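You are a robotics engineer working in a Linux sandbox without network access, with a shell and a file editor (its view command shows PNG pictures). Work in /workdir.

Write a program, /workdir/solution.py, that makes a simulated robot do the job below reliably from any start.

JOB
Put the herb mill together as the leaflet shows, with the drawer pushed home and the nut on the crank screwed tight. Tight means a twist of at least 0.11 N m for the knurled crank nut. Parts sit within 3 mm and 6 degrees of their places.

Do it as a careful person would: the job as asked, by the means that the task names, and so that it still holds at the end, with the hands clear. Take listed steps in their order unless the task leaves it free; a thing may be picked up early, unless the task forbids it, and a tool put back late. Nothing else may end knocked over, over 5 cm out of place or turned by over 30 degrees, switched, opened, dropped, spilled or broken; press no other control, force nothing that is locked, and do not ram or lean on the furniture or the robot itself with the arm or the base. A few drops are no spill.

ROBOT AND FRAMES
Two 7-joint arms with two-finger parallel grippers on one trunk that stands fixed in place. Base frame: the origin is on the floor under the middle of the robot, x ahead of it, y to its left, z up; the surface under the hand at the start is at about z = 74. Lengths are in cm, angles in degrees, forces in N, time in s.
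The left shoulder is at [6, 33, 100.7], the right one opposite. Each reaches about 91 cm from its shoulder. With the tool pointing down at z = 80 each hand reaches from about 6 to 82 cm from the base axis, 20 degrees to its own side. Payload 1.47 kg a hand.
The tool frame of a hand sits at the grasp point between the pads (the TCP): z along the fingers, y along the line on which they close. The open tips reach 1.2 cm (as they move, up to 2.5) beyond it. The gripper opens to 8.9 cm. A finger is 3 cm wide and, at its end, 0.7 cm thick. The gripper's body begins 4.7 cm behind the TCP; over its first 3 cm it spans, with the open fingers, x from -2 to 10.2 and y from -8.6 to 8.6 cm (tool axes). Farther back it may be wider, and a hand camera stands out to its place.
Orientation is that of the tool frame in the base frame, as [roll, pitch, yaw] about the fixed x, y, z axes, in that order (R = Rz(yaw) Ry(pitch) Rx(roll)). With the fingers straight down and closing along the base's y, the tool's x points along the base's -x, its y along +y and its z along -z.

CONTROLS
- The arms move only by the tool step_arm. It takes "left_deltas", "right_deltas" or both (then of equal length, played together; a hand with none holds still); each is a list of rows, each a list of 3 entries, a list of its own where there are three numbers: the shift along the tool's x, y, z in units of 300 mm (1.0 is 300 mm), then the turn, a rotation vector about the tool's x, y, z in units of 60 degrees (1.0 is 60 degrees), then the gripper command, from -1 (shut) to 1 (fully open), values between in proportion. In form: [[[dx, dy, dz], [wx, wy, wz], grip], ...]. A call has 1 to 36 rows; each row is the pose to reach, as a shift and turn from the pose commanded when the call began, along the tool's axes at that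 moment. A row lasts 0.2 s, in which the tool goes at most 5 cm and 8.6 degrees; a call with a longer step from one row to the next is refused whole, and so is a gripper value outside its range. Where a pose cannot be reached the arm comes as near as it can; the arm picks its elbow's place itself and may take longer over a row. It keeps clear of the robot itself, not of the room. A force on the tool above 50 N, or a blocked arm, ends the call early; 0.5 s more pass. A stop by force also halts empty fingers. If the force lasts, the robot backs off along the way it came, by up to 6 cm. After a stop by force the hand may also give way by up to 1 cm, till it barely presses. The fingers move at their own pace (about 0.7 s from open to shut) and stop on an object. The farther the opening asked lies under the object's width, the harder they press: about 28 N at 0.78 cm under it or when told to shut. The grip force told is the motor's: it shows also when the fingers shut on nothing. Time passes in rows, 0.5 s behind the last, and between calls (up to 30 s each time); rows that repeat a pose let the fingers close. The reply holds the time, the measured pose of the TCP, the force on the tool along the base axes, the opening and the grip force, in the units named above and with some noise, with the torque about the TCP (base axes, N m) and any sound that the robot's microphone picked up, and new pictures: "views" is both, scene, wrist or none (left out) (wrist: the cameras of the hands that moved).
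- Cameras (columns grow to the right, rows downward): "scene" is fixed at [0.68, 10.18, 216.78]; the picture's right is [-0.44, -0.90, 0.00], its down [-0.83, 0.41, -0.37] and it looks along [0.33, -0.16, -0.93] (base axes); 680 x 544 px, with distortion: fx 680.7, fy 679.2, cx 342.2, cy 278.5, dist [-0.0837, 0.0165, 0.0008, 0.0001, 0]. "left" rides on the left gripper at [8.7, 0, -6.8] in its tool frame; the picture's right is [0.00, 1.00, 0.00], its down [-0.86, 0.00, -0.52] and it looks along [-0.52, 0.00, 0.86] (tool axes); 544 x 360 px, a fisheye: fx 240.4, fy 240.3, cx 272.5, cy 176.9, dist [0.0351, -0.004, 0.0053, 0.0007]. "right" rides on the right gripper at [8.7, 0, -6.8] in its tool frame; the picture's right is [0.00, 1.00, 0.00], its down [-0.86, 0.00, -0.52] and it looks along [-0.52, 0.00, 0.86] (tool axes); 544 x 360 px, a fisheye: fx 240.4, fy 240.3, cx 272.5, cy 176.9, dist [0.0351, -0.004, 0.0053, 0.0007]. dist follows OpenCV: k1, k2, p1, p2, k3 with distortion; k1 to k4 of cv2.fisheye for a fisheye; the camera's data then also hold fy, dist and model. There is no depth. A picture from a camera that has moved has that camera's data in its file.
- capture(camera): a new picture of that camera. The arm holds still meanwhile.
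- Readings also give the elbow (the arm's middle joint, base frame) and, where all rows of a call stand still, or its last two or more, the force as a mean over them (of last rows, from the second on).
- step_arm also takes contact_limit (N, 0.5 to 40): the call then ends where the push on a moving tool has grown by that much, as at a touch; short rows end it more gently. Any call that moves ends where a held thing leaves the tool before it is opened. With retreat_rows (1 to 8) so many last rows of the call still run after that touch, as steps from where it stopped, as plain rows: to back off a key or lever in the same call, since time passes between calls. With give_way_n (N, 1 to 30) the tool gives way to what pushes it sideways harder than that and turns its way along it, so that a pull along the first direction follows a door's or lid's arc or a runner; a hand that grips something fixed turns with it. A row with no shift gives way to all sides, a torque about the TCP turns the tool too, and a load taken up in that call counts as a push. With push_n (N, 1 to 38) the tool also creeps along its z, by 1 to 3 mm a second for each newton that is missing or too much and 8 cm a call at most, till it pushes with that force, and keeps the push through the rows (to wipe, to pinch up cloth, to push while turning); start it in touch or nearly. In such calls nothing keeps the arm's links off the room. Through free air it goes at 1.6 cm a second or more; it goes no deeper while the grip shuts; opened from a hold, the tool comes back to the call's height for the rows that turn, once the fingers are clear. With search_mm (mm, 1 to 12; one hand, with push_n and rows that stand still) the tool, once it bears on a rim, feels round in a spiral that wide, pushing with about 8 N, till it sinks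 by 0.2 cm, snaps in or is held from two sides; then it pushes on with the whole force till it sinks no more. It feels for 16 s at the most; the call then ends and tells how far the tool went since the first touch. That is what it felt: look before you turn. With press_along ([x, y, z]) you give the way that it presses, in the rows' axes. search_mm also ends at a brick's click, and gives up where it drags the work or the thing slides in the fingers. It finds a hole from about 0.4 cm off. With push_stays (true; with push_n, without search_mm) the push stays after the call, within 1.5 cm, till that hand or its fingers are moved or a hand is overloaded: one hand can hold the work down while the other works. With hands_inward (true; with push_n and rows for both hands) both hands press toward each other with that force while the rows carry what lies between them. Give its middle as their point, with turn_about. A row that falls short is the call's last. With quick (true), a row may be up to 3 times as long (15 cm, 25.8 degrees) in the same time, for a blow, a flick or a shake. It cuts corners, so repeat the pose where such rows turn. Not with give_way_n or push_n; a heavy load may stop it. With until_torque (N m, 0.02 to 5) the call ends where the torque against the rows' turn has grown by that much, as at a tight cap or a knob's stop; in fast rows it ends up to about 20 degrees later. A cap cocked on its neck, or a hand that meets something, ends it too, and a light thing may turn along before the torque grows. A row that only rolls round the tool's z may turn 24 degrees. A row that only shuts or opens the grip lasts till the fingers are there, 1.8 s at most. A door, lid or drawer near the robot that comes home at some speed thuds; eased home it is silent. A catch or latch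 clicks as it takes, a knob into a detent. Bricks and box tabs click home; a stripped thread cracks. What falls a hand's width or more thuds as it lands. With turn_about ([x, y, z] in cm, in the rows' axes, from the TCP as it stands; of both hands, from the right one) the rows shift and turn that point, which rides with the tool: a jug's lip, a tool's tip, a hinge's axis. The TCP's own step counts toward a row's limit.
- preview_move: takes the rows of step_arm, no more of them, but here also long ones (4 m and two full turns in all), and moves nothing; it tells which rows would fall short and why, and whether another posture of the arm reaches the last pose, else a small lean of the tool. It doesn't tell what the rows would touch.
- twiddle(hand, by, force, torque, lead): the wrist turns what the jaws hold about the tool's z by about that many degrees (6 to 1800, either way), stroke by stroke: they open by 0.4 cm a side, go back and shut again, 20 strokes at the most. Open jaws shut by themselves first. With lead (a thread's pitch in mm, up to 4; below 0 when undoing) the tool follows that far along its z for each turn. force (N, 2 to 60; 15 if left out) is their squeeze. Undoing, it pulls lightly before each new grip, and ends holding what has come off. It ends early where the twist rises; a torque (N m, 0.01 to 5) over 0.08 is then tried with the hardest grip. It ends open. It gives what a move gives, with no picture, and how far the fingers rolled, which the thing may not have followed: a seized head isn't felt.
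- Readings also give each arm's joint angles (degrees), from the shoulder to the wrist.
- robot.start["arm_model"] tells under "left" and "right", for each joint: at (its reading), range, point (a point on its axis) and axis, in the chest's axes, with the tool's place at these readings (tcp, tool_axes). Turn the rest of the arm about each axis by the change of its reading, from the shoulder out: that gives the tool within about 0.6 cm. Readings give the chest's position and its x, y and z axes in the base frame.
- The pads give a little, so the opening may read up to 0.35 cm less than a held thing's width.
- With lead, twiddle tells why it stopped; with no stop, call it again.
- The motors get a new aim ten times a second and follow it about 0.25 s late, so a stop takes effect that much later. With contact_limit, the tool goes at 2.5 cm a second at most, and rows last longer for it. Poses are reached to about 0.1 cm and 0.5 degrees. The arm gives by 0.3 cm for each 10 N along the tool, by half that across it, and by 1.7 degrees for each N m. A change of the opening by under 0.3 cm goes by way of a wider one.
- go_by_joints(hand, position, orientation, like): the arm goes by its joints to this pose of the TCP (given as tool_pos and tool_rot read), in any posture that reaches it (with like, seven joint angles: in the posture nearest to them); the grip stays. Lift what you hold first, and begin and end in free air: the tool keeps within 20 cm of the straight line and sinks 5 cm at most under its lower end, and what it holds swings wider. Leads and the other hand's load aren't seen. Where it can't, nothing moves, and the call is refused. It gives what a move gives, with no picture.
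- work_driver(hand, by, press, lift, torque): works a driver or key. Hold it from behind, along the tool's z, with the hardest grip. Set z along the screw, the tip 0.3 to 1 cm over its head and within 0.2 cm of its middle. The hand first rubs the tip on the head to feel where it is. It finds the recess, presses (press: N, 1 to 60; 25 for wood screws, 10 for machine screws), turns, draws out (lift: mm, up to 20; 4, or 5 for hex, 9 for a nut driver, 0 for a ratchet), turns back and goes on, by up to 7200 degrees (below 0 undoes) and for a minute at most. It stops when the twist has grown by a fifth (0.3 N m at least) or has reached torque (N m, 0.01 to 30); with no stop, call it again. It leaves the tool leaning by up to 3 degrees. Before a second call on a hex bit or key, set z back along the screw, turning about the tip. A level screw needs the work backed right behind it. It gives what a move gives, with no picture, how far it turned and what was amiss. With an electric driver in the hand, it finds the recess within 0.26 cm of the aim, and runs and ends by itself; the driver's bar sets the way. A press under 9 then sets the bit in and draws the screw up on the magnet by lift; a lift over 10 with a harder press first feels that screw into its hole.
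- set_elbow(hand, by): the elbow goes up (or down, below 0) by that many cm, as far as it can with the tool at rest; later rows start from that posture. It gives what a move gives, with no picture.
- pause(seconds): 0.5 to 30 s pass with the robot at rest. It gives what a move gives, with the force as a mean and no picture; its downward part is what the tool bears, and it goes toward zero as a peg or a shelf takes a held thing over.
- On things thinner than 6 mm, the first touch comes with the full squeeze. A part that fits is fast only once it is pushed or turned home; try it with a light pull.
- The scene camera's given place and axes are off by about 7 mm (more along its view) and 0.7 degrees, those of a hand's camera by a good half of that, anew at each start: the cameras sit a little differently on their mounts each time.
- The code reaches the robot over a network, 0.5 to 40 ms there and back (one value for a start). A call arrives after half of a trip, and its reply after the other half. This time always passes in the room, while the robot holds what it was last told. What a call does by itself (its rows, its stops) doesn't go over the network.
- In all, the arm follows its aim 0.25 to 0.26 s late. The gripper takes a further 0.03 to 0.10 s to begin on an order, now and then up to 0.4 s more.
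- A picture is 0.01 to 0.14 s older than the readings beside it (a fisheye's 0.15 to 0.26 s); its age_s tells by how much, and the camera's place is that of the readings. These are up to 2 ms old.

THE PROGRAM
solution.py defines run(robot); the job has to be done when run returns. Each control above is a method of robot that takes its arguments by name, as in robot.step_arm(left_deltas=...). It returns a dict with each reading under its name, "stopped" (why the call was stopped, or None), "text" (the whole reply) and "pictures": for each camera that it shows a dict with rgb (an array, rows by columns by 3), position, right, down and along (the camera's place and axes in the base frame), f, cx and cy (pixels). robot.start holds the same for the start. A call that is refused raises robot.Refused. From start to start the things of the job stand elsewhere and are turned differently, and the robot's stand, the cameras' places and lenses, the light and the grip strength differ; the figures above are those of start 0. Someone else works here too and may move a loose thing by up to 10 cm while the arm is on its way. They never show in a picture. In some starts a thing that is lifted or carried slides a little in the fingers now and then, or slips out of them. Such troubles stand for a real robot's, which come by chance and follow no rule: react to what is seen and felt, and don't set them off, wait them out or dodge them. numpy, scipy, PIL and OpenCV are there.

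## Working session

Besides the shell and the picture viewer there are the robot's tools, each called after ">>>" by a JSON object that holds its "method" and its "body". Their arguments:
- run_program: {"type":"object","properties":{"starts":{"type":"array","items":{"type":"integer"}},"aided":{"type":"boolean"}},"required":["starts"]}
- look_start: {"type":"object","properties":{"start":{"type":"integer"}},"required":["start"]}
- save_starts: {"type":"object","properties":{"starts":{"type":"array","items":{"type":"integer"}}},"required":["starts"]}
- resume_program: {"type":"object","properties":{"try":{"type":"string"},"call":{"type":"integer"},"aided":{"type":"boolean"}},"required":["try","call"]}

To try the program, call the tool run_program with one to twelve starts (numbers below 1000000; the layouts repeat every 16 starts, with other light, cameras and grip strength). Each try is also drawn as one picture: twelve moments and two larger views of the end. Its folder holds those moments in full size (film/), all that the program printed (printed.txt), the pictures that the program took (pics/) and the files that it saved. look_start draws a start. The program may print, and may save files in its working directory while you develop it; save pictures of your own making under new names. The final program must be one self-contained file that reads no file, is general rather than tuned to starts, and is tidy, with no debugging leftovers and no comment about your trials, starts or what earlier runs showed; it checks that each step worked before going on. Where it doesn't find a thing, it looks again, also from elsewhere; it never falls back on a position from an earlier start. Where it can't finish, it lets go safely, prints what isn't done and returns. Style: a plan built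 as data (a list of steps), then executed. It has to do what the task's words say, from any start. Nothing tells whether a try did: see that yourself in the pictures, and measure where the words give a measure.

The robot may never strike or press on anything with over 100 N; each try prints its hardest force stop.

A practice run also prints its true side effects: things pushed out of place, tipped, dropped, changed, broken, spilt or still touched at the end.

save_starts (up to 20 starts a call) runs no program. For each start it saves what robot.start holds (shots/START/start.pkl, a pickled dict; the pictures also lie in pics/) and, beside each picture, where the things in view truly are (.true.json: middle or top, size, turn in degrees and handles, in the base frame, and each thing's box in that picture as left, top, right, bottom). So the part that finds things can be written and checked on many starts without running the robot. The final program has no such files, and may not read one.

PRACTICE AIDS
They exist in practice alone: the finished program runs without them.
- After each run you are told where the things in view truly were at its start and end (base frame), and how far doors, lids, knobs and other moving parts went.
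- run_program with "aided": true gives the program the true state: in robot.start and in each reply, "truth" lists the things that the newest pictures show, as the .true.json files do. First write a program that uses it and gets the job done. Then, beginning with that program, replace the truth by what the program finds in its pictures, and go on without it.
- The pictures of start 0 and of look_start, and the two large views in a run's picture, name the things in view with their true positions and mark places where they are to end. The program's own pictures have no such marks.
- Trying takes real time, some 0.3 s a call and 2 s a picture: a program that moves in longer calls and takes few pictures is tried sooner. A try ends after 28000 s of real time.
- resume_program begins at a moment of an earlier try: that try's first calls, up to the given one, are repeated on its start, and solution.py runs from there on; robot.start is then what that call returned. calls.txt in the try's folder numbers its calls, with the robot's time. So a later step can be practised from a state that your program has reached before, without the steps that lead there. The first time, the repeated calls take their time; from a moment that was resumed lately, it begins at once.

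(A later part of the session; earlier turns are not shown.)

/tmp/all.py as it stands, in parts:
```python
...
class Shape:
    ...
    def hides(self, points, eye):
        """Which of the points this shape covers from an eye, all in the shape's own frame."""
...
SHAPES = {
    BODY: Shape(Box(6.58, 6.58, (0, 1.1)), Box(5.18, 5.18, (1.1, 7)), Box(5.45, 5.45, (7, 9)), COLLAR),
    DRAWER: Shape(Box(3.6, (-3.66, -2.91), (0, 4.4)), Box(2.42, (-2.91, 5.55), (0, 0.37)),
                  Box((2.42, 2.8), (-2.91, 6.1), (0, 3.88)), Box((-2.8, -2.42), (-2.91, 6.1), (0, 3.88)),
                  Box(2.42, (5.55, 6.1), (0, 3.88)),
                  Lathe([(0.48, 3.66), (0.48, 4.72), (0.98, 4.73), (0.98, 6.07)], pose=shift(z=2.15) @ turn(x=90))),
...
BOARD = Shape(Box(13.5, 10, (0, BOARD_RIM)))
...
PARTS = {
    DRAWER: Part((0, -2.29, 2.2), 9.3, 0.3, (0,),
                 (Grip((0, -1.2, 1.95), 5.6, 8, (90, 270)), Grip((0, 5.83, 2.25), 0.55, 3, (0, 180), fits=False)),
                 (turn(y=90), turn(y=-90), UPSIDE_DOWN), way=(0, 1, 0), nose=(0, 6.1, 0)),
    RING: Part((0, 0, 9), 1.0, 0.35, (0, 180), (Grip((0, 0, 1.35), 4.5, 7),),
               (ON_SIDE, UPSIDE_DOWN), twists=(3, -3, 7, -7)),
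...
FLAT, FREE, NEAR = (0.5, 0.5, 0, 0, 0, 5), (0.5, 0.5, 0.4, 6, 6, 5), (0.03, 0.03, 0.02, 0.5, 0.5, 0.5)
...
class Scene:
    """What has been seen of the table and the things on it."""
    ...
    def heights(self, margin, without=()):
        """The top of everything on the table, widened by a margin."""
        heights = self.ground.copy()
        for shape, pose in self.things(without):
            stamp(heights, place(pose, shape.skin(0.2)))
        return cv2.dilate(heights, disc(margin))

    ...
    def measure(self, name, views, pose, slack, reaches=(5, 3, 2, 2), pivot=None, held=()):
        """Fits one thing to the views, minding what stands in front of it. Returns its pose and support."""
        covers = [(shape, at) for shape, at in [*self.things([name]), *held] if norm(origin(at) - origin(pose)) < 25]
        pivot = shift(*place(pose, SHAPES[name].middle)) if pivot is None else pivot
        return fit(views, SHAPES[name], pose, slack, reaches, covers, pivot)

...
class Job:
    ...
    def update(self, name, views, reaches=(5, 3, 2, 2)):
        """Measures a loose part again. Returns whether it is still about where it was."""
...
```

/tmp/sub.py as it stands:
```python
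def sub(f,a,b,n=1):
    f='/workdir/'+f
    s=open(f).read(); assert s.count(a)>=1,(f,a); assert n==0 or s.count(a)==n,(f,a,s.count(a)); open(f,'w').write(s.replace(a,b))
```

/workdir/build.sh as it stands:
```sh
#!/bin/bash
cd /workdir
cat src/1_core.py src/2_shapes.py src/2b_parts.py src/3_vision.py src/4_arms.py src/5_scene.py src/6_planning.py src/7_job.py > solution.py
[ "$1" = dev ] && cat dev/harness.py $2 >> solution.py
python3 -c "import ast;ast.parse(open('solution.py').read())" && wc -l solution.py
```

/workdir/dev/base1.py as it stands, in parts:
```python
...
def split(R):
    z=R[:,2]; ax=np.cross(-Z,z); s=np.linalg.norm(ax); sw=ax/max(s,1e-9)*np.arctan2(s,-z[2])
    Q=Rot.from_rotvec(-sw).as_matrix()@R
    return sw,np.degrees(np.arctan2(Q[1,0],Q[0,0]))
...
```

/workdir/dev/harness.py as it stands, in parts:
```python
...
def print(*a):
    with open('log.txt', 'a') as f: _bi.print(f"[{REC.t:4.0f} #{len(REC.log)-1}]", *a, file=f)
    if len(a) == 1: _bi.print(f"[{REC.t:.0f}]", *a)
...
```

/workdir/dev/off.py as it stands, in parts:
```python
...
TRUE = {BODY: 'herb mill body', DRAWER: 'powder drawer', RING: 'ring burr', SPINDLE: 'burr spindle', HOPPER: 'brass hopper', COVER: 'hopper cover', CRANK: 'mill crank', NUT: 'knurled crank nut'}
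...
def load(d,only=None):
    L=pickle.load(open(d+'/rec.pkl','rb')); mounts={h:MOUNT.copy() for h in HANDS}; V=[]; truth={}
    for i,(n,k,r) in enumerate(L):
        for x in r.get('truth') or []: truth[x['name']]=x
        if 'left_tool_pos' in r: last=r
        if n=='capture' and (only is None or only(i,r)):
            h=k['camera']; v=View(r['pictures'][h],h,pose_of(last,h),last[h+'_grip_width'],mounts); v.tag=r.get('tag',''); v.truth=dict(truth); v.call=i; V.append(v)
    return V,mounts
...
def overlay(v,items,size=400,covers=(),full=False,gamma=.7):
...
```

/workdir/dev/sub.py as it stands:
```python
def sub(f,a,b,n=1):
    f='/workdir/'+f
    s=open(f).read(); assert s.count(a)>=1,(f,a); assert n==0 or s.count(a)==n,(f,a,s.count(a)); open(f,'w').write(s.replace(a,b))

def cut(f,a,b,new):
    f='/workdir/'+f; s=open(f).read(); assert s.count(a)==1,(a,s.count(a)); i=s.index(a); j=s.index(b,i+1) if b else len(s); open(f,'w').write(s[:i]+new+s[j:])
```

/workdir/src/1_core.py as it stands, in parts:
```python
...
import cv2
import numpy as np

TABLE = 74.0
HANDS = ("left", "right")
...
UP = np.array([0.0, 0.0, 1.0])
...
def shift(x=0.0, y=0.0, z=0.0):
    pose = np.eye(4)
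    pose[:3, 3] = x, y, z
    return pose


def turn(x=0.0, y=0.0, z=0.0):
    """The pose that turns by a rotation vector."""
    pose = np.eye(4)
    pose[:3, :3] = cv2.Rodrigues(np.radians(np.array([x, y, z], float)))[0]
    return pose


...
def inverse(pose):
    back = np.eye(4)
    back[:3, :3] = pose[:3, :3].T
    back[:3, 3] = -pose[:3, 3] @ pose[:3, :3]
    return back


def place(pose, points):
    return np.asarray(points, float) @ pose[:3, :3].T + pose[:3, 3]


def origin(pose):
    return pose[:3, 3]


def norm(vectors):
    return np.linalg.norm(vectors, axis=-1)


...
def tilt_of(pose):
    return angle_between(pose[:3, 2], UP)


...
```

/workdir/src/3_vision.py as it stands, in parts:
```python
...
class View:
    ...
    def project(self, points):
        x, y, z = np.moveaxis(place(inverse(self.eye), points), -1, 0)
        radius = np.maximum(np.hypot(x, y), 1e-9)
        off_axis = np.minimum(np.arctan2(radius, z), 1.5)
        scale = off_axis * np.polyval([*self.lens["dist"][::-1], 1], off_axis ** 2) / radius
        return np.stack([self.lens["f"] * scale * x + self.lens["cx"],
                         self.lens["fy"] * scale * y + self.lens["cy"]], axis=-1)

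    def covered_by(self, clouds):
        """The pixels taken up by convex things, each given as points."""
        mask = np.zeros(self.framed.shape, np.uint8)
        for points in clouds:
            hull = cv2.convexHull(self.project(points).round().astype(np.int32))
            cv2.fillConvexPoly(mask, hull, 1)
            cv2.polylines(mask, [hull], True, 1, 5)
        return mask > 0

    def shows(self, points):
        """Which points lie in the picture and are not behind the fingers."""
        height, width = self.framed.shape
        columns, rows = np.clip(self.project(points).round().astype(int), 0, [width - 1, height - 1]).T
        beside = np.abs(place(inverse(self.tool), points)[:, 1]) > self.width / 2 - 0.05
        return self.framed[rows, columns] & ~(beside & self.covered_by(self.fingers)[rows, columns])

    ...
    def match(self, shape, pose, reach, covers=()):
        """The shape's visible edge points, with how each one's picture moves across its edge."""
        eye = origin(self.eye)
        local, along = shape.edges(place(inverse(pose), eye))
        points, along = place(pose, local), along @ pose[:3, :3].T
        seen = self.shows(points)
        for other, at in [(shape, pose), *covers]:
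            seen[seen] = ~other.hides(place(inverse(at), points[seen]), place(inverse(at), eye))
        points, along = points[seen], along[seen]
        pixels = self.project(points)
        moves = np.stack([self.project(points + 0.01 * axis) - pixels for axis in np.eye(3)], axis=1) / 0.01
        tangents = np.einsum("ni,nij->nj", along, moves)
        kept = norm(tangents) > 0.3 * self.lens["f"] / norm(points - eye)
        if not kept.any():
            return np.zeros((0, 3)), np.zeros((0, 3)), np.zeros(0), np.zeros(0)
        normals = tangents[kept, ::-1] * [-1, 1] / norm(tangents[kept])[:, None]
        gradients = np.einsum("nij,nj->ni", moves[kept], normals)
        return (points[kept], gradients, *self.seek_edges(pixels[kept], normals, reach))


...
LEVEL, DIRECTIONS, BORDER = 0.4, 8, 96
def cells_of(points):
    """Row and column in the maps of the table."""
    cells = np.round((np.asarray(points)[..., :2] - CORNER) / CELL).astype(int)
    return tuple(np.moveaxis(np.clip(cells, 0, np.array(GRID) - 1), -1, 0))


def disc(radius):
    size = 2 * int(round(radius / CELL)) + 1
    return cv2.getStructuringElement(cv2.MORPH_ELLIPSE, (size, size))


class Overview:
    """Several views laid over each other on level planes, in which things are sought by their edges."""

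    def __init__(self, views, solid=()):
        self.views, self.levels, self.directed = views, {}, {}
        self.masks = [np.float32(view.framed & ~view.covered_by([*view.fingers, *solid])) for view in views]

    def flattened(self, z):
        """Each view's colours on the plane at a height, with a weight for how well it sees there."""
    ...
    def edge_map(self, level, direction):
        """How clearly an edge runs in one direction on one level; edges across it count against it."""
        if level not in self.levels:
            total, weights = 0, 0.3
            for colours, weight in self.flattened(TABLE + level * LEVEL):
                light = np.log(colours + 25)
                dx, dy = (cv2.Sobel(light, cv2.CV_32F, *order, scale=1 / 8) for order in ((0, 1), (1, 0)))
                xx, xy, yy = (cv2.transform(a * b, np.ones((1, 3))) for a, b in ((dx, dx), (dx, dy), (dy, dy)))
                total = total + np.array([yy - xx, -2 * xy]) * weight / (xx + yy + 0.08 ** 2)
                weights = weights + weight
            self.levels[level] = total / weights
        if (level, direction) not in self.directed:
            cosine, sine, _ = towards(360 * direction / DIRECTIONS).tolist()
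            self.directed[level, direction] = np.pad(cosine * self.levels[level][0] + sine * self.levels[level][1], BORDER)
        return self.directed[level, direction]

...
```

View /tmp/a.png

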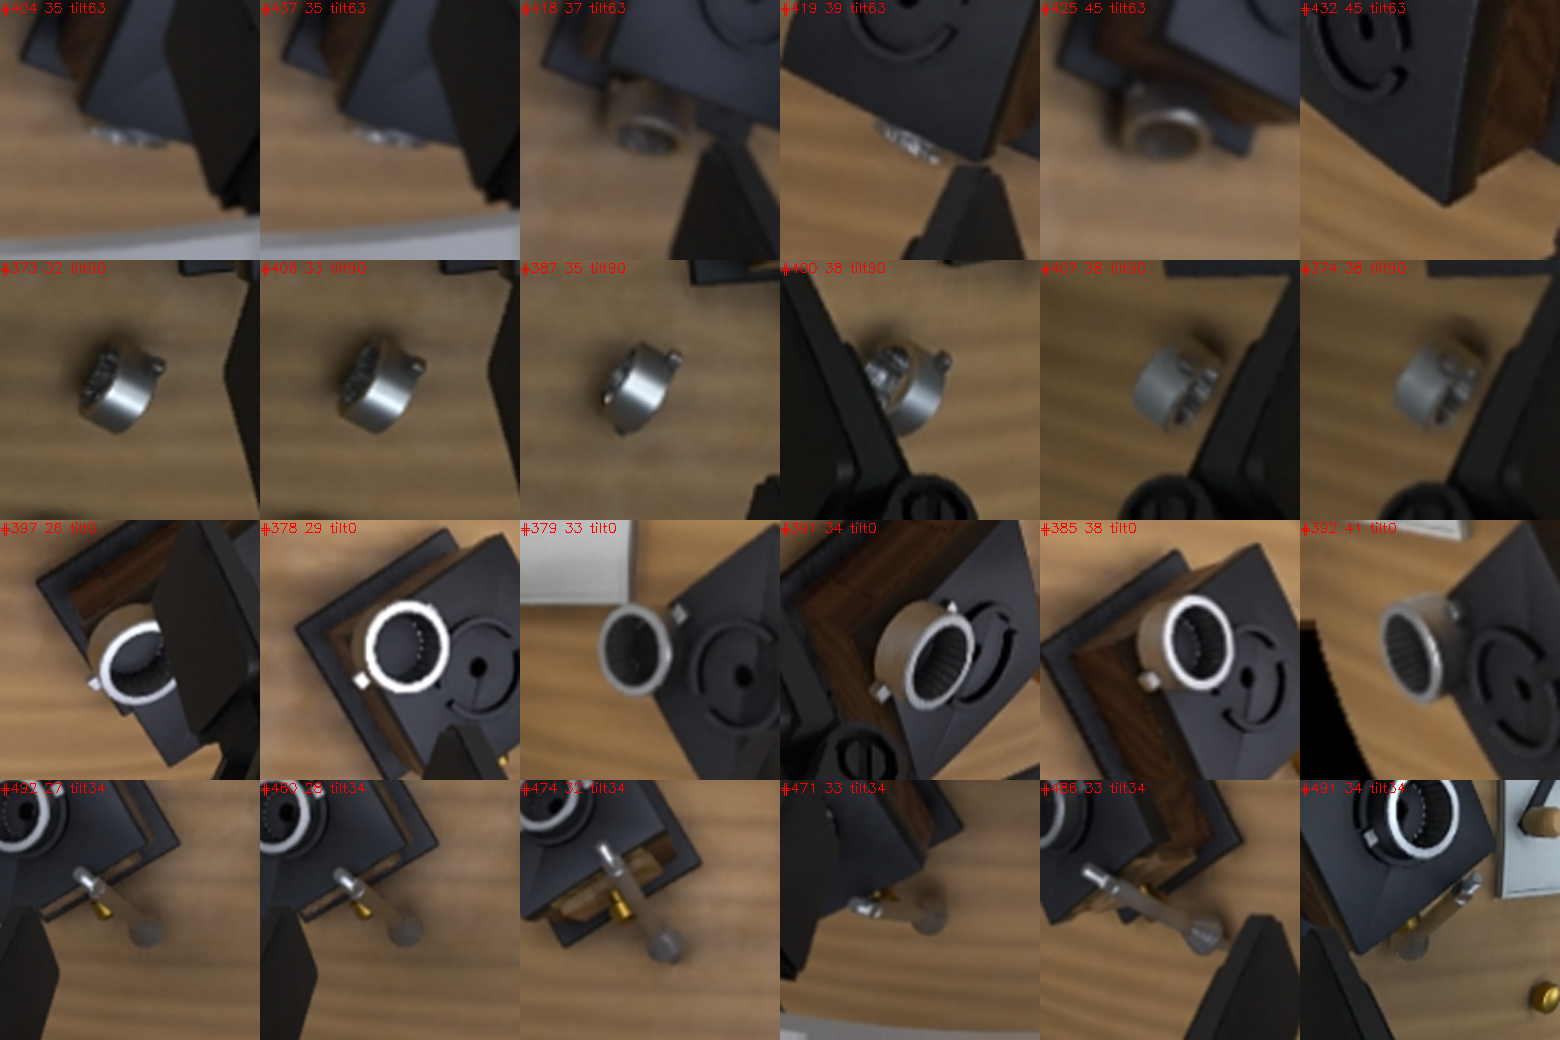

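```bash
cd /workdir && cat > src/3b_hunt.py <<'E'


@lru_cache(maxsize=None)
def sketches(shape, count=200, size=40):
    """A shape's visible edges from all round: the directions, a few points and tangents for each, and a weight."""
    z, angle = np.linspace(-0.995, 0.995, count), 2.4 * np.arange(count)
    directions = np.c_[np.sqrt(1 - z ** 2) * np.cos(angle), np.sqrt(1 - z ** 2) * np.sin(angle), z]
    edges, lengths = [], []
    for direction in directions:
        eye = shape.middle + 25 * direction
        points, along = shape.edges(eye)
        seen = np.flatnonzero(~shape.hides(points, eye) & (np.abs(along @ direction) < 0.85))
        chosen = seen[np.linspace(0, len(seen) - 1, size).astype(int)]
        edges.append([points[chosen] - shape.middle, along[chosen]])
        lengths.append(len(seen))
    return directions.astype(np.float32), np.array(edges, np.float32), np.array(lengths) / np.mean(lengths)


class Strays:
    """The edges in a view that no known thing accounts for, against which many poses are scored at once."""

    def __init__(self, view, things):
        self.view, self.fields = view, {}
        height, width = view.framed.shape
        known, depth = np.zeros((height, width), np.uint8), np.full((height, width), np.inf, np.float32)
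        for shape, pose in things:
            skin = place(pose, shape.skin(0.2))
            known[view.pixels_of(view.match(shape, pose, 2, things)[0])] = 1
            np.minimum.at(depth, view.pixels_of(skin), norm(skin - origin(view.eye)))
        usable = view.framed & ~view.covered_by(view.fingers)
        self.depth = np.where(usable, cv2.erode(depth, np.ones((3, 3))) + 0.8, 0)
        self.edges = np.dstack(edge_field(view.image, 0.04))
        self.edges[~usable | (cv2.dilate(known, np.ones((5, 5))) > 0)] = 0

    def score(self, shape, middles, turns, blur):
        if blur not in self.fields:
            field = cv2.GaussianBlur(self.edges, (0, 0), blur) * max(blur, 1.2)
            self.fields[blur] = field / np.maximum(norm(field), 1)[..., None]
        view, eye = self.view, origin(self.view.eye).astype(np.float32)
        directions, edges, weights = sketches(shape)
        nearest = (np.einsum("ni,nij->nj", eye - middles, turns) @ directions.T).argmax(axis=1)
        back = np.ascontiguousarray(turns.transpose(0, 2, 1))
        points = edges[nearest, 0] @ back + middles[:, None]
        moves = np.stack([view.project(middles + 0.1 * axis) - view.project(middles) for axis in np.eye(3)], axis=1)
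        u, v = np.moveaxis(edges[nearest, 1] @ (back @ moves.astype(np.float32)), -1, 0)
        pixels = view.pixels_of(points)
        cosine, sine = np.moveaxis(self.fields[blur][pixels], -1, 0)
        agreement = ((u * u - v * v) * cosine + 2 * u * v * sine) / (u * u + v * v + 1e-9)
        seen = norm(points - eye) < self.depth[pixels]
        return weights[nearest] * np.mean(seen * (agreement - 0.15), axis=1)


def hunt(shape, strays, heights, point, radius, attitudes):
    """Seeks a shape that rests on the heights near a point, turned any way. Returns the best few poses.

    Many poses are drawn by chance; the best of them are varied, in ever smaller steps.
    """
    chance = np.random.default_rng(0)
    hull = (shape.points[::len(shape.points) // 80 + 1] - shape.middle).astype(np.float32)
    size = norm(hull).max()

    def rate(spots, turns, blur):
        results = []
        for first in range(0, len(spots), 4000):
            at, matrices = spots[first:first + 4000], turns[first:first + 4000].as_matrix().astype(np.float32)
            points = hull @ matrices.transpose(0, 2, 1)
            levels = np.max(heights[cells_of(points[..., :2] + at[:, None])] - points[..., 2], axis=1)
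            middles = np.c_[at, levels].astype(np.float32)
            results.append(np.c_[middles, np.mean([each.score(shape, middles, matrices, blur) for each in strays], axis=0)])
        return np.vstack(results)

    def leaders(results, turns, count, apart):
        order = np.argsort(-results[:, 3])
        niches = np.round(np.c_[results[:, :3], size * turns.apply(UP) / 2][order] / apart)
        return order[np.sort(np.unique(niches, axis=0, return_index=True)[1])[:count]]

    count = 40000
    at_rest = Rotation.from_matrix([attitude[:3, :3] for attitude in attitudes])[chance.integers(len(attitudes), size=count // 3)]
    turns = Rotation.concatenate([Rotation.from_rotvec(chance.uniform(0, 2 * np.pi, (count // 3, 1)) * UP) * at_rest,
                                  Rotation.random(count - count // 3, chance)])
    spots = point[:2] + chance.normal(size=(count, 2)) * radius / 2
    results = rate(spots, turns, 4)
    for kept, step, blur in ((1200, 0.6, 4), (600, 0.45, 3), (300, 0.3, 2), (100, 0.2, 1.5), (40, 0.12, 1), (20, 0.08, 1)):
        parents = np.tile(leaders(results, turns, kept, 1.2), 12 + 600 // kept)
        steps = step * chance.normal(size=(len(parents), 5)) * (np.arange(len(parents)) >= kept)[:, None]
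        spots = results[parents, :2] + steps[:, :2]
        turns = Rotation.from_rotvec(steps[:, 2:] / size) * turns[parents]
        results = rate(spots, turns, blur)
    return [(results[i, 3], shift(*results[i, :3]) @ turn(*turns[i].as_rotvec(degrees=True)) @ shift(*-shape.middle))
            for i in leaders(results, turns, 6, 2.0)]
E
cd dev && python3 - <<'E'
from sub import *
f='src/3_vision.py'
sub(f,'''    def covered_by(self, clouds):''','''    def pixels_of(self, points):
        """The rows and columns of points, kept within the picture."""
        height, width = self.framed.shape
        columns, rows = np.moveaxis(self.project(points).round().astype(int), -1, 0)
        return np.clip(rows, 0, height - 1), np.clip(columns, 0, width - 1)

    def covered_by(self, clouds):''')
sub(f,'''        height, width = self.framed.shape
        columns, rows = np.clip(self.project(points).round().astype(int), 0, [width - 1, height - 1]).T
        beside = np.abs(place(inverse(self.tool), points)[:, 1]) > self.width / 2 - 0.05
        return self.framed[rows, columns] & ~(beside & self.covered_by(self.fingers)[rows, columns])''','''        pixels = self.pixels_of(points)
        beside = np.abs(place(inverse(self.tool), points)[:, 1]) > self.width / 2 - 0.05
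        return self.framed[pixels] & ~(beside & self.covered_by(self.fingers)[pixels])''')
sub(f,'''                light = np.log(colours + 25)
                dx, dy = (cv2.Sobel(light, cv2.CV_32F, *order, scale=1 / 8) for order in ((0, 1), (1, 0)))
                xx, xy, yy = (cv2.transform(a * b, np.ones((1, 3))) for a, b in ((dx, dx), (dx, dy), (dy, dy)))
                total = total + np.array([yy - xx, -2 * xy]) * weight / (xx + yy + 0.08 ** 2)
                weights = weights + weight
''','''                total, weights = total + weight * edge_field(colours, 0.08), weights + weight
''')
sub(f,'''cosine * self.levels[level][0] + sine * self.levels[level][1], BORDER)''','''sine * self.levels[level][1] - cosine * self.levels[level][0], BORDER)''')
sub(f,'''class Overview:''','''def edge_field(colours, faint):
    """The cosine and sine of twice the direction of the edge at each pixel, scaled by its clarity."""
    light = np.log(colours + 25)
    dx, dy = (cv2.Sobel(light, cv2.CV_32F, *order, scale=1 / 8) for order in ((1, 0), (0, 1)))
    xx, xy, yy = (cv2.transform(a * b, np.ones((1, 3))) for a, b in ((dx, dx), (dx, dy), (dy, dy)))
    return np.array([yy - xx, -2 * xy]) / (xx + yy + faint ** 2)


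class Overview:''')
sub('src/1_core.py',"import numpy as np\n","import numpy as np\nfrom scipy.spatial.transform import Rotation\n")
sub('build.sh',"src/3_vision.py ","src/3_vision.py src/3b_hunt.py ")
E
cat > t14.py <<'E'
from off import *
def cases(run):
    d='/workdir/runs/'+run; M=[m for m in pickle.load(open(d+'/meas.pkl','rb')) if m[1]=='scrutinise']; V,mounts=load(d)
    for m in M:
        call,_,name,point,hints,r,poses,seated,mo,stand=m; mounts.update(mo)
        f=max((f for f in glob.glob(d+'/scene*.pkl') if int(f.split('scene')[-1][:-4])<=call),key=lambda f:int(f.split('scene')[-1][:-4]),default=None) or sorted(glob.glob(d+'/scene*.pkl'))[0]
        S=Scene(); S.__dict__.update(pickle.load(open(f,'rb'))[0]); S.poses=dict(poses); S.seated=seated; S.poses.pop(name,None)
        yield call,name,point,S,V
def trial(S,name,views,point,radius=9):
    t=time.time(); things=S.things([name])+[(BOARD,b) for b in S.boards]
    things=[(s,p) for s,p in things if norm(origin(p)-point)<35]
    st=[Strays(v,things) for v in views]; H=cv2.erode(S.heights(0.25,[name]),disc(.6)); t1=time.time()
    R=hunt(SHAPES[name],st,H,point,radius,[np.eye(4),*PARTS[name].fallen]); T=views[-1].truth[TRUE[name]]
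    print(name,'true',T['centre'],T['tilt'],f'{t1-t:.1f}+{time.time()-t1:.1f}s'); out=[]
    for sc,p in R[:3]:
        q,sup=S.measure(name,views,p,FREE,(4,3,2,2)); print(f'   {sc:.2f}',place(p,SHAPES[name].middle),round(tilt_of(p)),'->',f'{sup:.2f}',place(q,SHAPES[name].middle),round(tilt_of(q))); out.append(q)
    return out[0],st
if __name__=='__main__':
    ims=[]
    for run,k in (('018_start0',0),('018_start3',0),('018_start12',0),('018_start9',2),('018_start9',3),('018_start9',4)):
        call,name,point,S,V=list(cases(run))[k]; views=[v for v in V if call-9<=v.call<=call][-3:]
        c=np.array(views[-1].truth[TRUE[name]]['centre'])
        q,st=trial(S,name,views,c+(3,-2,0)); ims.append(np.vstack([overlay(v,[(SHAPES[name],q)],220) if v.shows(place(q,SHAPES[name].points)).any() else np.zeros((220,220,3),np.uint8) for v in views]))
    cv2.imwrite('/tmp/a.png',np.hstack(ims)[...,::-1])
E
python3 t14.py
```

```text
drawer true [47.9, 25.1, 76.2] 0 0.6+9.5s
   0.57 [47.92 25.07 76.43] 4 -> 0.71 [47.84 25.07 76.16] 1
   0.52 [47.96 24.99 76.46] 4 -> 0.71 [47.84 25.07 76.16] 1
   0.40 [48.37 28.15 76.95] 7 -> 0.40 [48.25 28.18 76.53] 6
drawer true [49.0, 18.8, 76.8] 9 0.6+5.6s
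   0.63 [49.04 18.83 76.86] 10 -> 0.74 [49.01 18.79 76.76] 9
   0.58 [48.94 18.91 76.8 ] 10 -> 0.75 [49.01 18.79 76.76] 9
   0.52 [48.95 19.01 76.58] 6 -> 0.75 [49.01 18.79 76.76] 9
drawer true [34.8, 9.7, 76.2] 0 0.4+5.2s
   0.66 [34.71  9.6  76.24] 1 -> 0.72 [34.75  9.69 76.21] 0
   0.48 [35.14  9.68 76.88] 11 -> 0.42 [35.07  9.71 76.67] 10
   0.46 [35.1   9.75 77.01] 13 -> 0.42 [35.1   9.72 76.79] 12
spindle true [29.4, -16.0, 75.0] 96 0.5+7.1s
   0.43 [ 29.41 -15.96  75.09] 96 -> 0.60 [ 29.36 -16.05  75.05] 95
   0.29 [ 29.25 -15.74  75.  ] 95 -> 0.41 [ 29.3  -15.74  74.99] 96
   0.28 [ 29.28 -15.7   74.97] 96 -> 0.40 [ 29.28 -15.72  74.98] 95
spindle true [52.3, -8.0, 79.6] 34 0.9+4.4s
   0.17 [52.36 -8.06 79.69] 33 -> 0.65 [52.29 -8.03 79.57] 34
   0.06 [ 54.04 -26.37  79.87] 152 -> 0.39 [ 54.   -26.67  79.93] 153
   0.05 [ 54.1  -26.58  79.84] 152 -> 0.40 [ 54.12 -26.49  80.09] 151
spindle true [52.3, -8.0, 79.6] 34 0.9+5.7s
   0.20 [52.34 -7.99 79.68] 33 -> 0.65 [52.3  -8.02 79.54] 34
   0.08 [52.63 -7.41 79.95] 40 -> 0.30 [52.61 -7.46 79.74] 40
   0.08 [53.01 -8.27 79.94] 39 -> 0.30 [53.02 -8.29 79.82] 39
```

```bash
cd /workdir/dev && python3 - <<'E'
from t14 import *
ims=[]
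for run,k in (('018_start0',1),('018_start0',2),('018_start3',1),('018_start3',2),('018_start12',1),('018_start12',2)):
    call,name,point,S,V=list(cases(run))[k]; views=[v for v in V if call-9<=v.call<=call][-3:]
    c=np.array(views[-1].truth[TRUE[name]]['centre'])
    q,st=trial(S,name,views,c+(3,-2,0)); ims.append(np.vstack([overlay(v,[(SHAPES[name],q)],220) if v.shows(place(q,SHAPES[name].points)).mean()>.2 else np.zeros((220,220,3),np.uint8) for v in views]))
cv2.imwrite('/tmp/a.png',np.hstack(ims)[...,::-1])
E
```

```text
ring burr true [43.2, 3.2, 76.5] 63 1.0+7.2s
   0.14 [42.99  3.18 76.5 ] 61 -> 0.48 [43.13  3.22 76.45] 66
   0.13 [42.62  2.82 76.47] 69 -> 0.41 [42.72  2.84 76.01] 71
   0.12 [43.    3.25 76.5 ] 61 -> 0.48 [43.12  3.21 76.45] 66
ring burr true [43.2, 3.2, 76.5] 63 0.9+5.5s
   0.12 [42.82  3.15 76.47] 71 -> 0.46 [42.98  3.21 76.46] 71
   0.12 [42.72  2.59 77.04] 70 -> 0.42 [42.82  2.75 76.49] 70
   0.11 [43.02  3.28 76.5 ] 66 -> 0.49 [43.17  3.18 76.46] 64
ring burr true [45.9, 8.3, 76.3] 90 0.8+5.6s
   0.21 [46.69  8.14 76.23] 37 -> 0.27 [46.74  8.46 75.66] 41
   0.20 [46.72  7.85 76.13] 147 -> 0.27 [46.97  7.91 76.02] 150
   0.19 [46.14  8.   76.41] 50 -> 0.23 [46.1   7.99 76.7 ] 50
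ring burr true [45.9, 8.3, 76.3] 90 0.8+4.8s
   0.22 [46.96  7.93 76.02] 22 -> 0.26 [47.07  7.99 75.68] 22
   0.21 [47.01  7.93 75.99] 21 -> 0.25 [47.12  7.97 75.8 ] 21
   0.19 [46.89  7.54 76.45] 52 -> 0.30 [46.98  7.81 75.91] 48
ring burr true [46.3, 4.8, 84.1] 0 0.7+5.8s
   0.52 [46.29  4.85 84.05] 2 -> 0.66 [46.33  4.8  84.09] 1
   0.40 [46.49  5.01 84.62] 18 -> 0.55 [46.47  4.96 84.18] 10
   0.37 [46.36  5.   84.66] 161 -> 0.38 [46.41  4.86 84.32] 169
ring burr true [46.3, 4.8, 84.1] 0 0.7+5.0s
   0.50 [46.28  4.74 84.08] 4 -> 0.66 [46.31  4.75 84.17] 1
   0.28 [46.32  4.67 84.14] 176 -> 0.46 [46.32  4.73 84.12] 178
   0.26 [46.1   5.11 84.98] 30 -> 0.36 [46.1   5.04 85.02] 28
```

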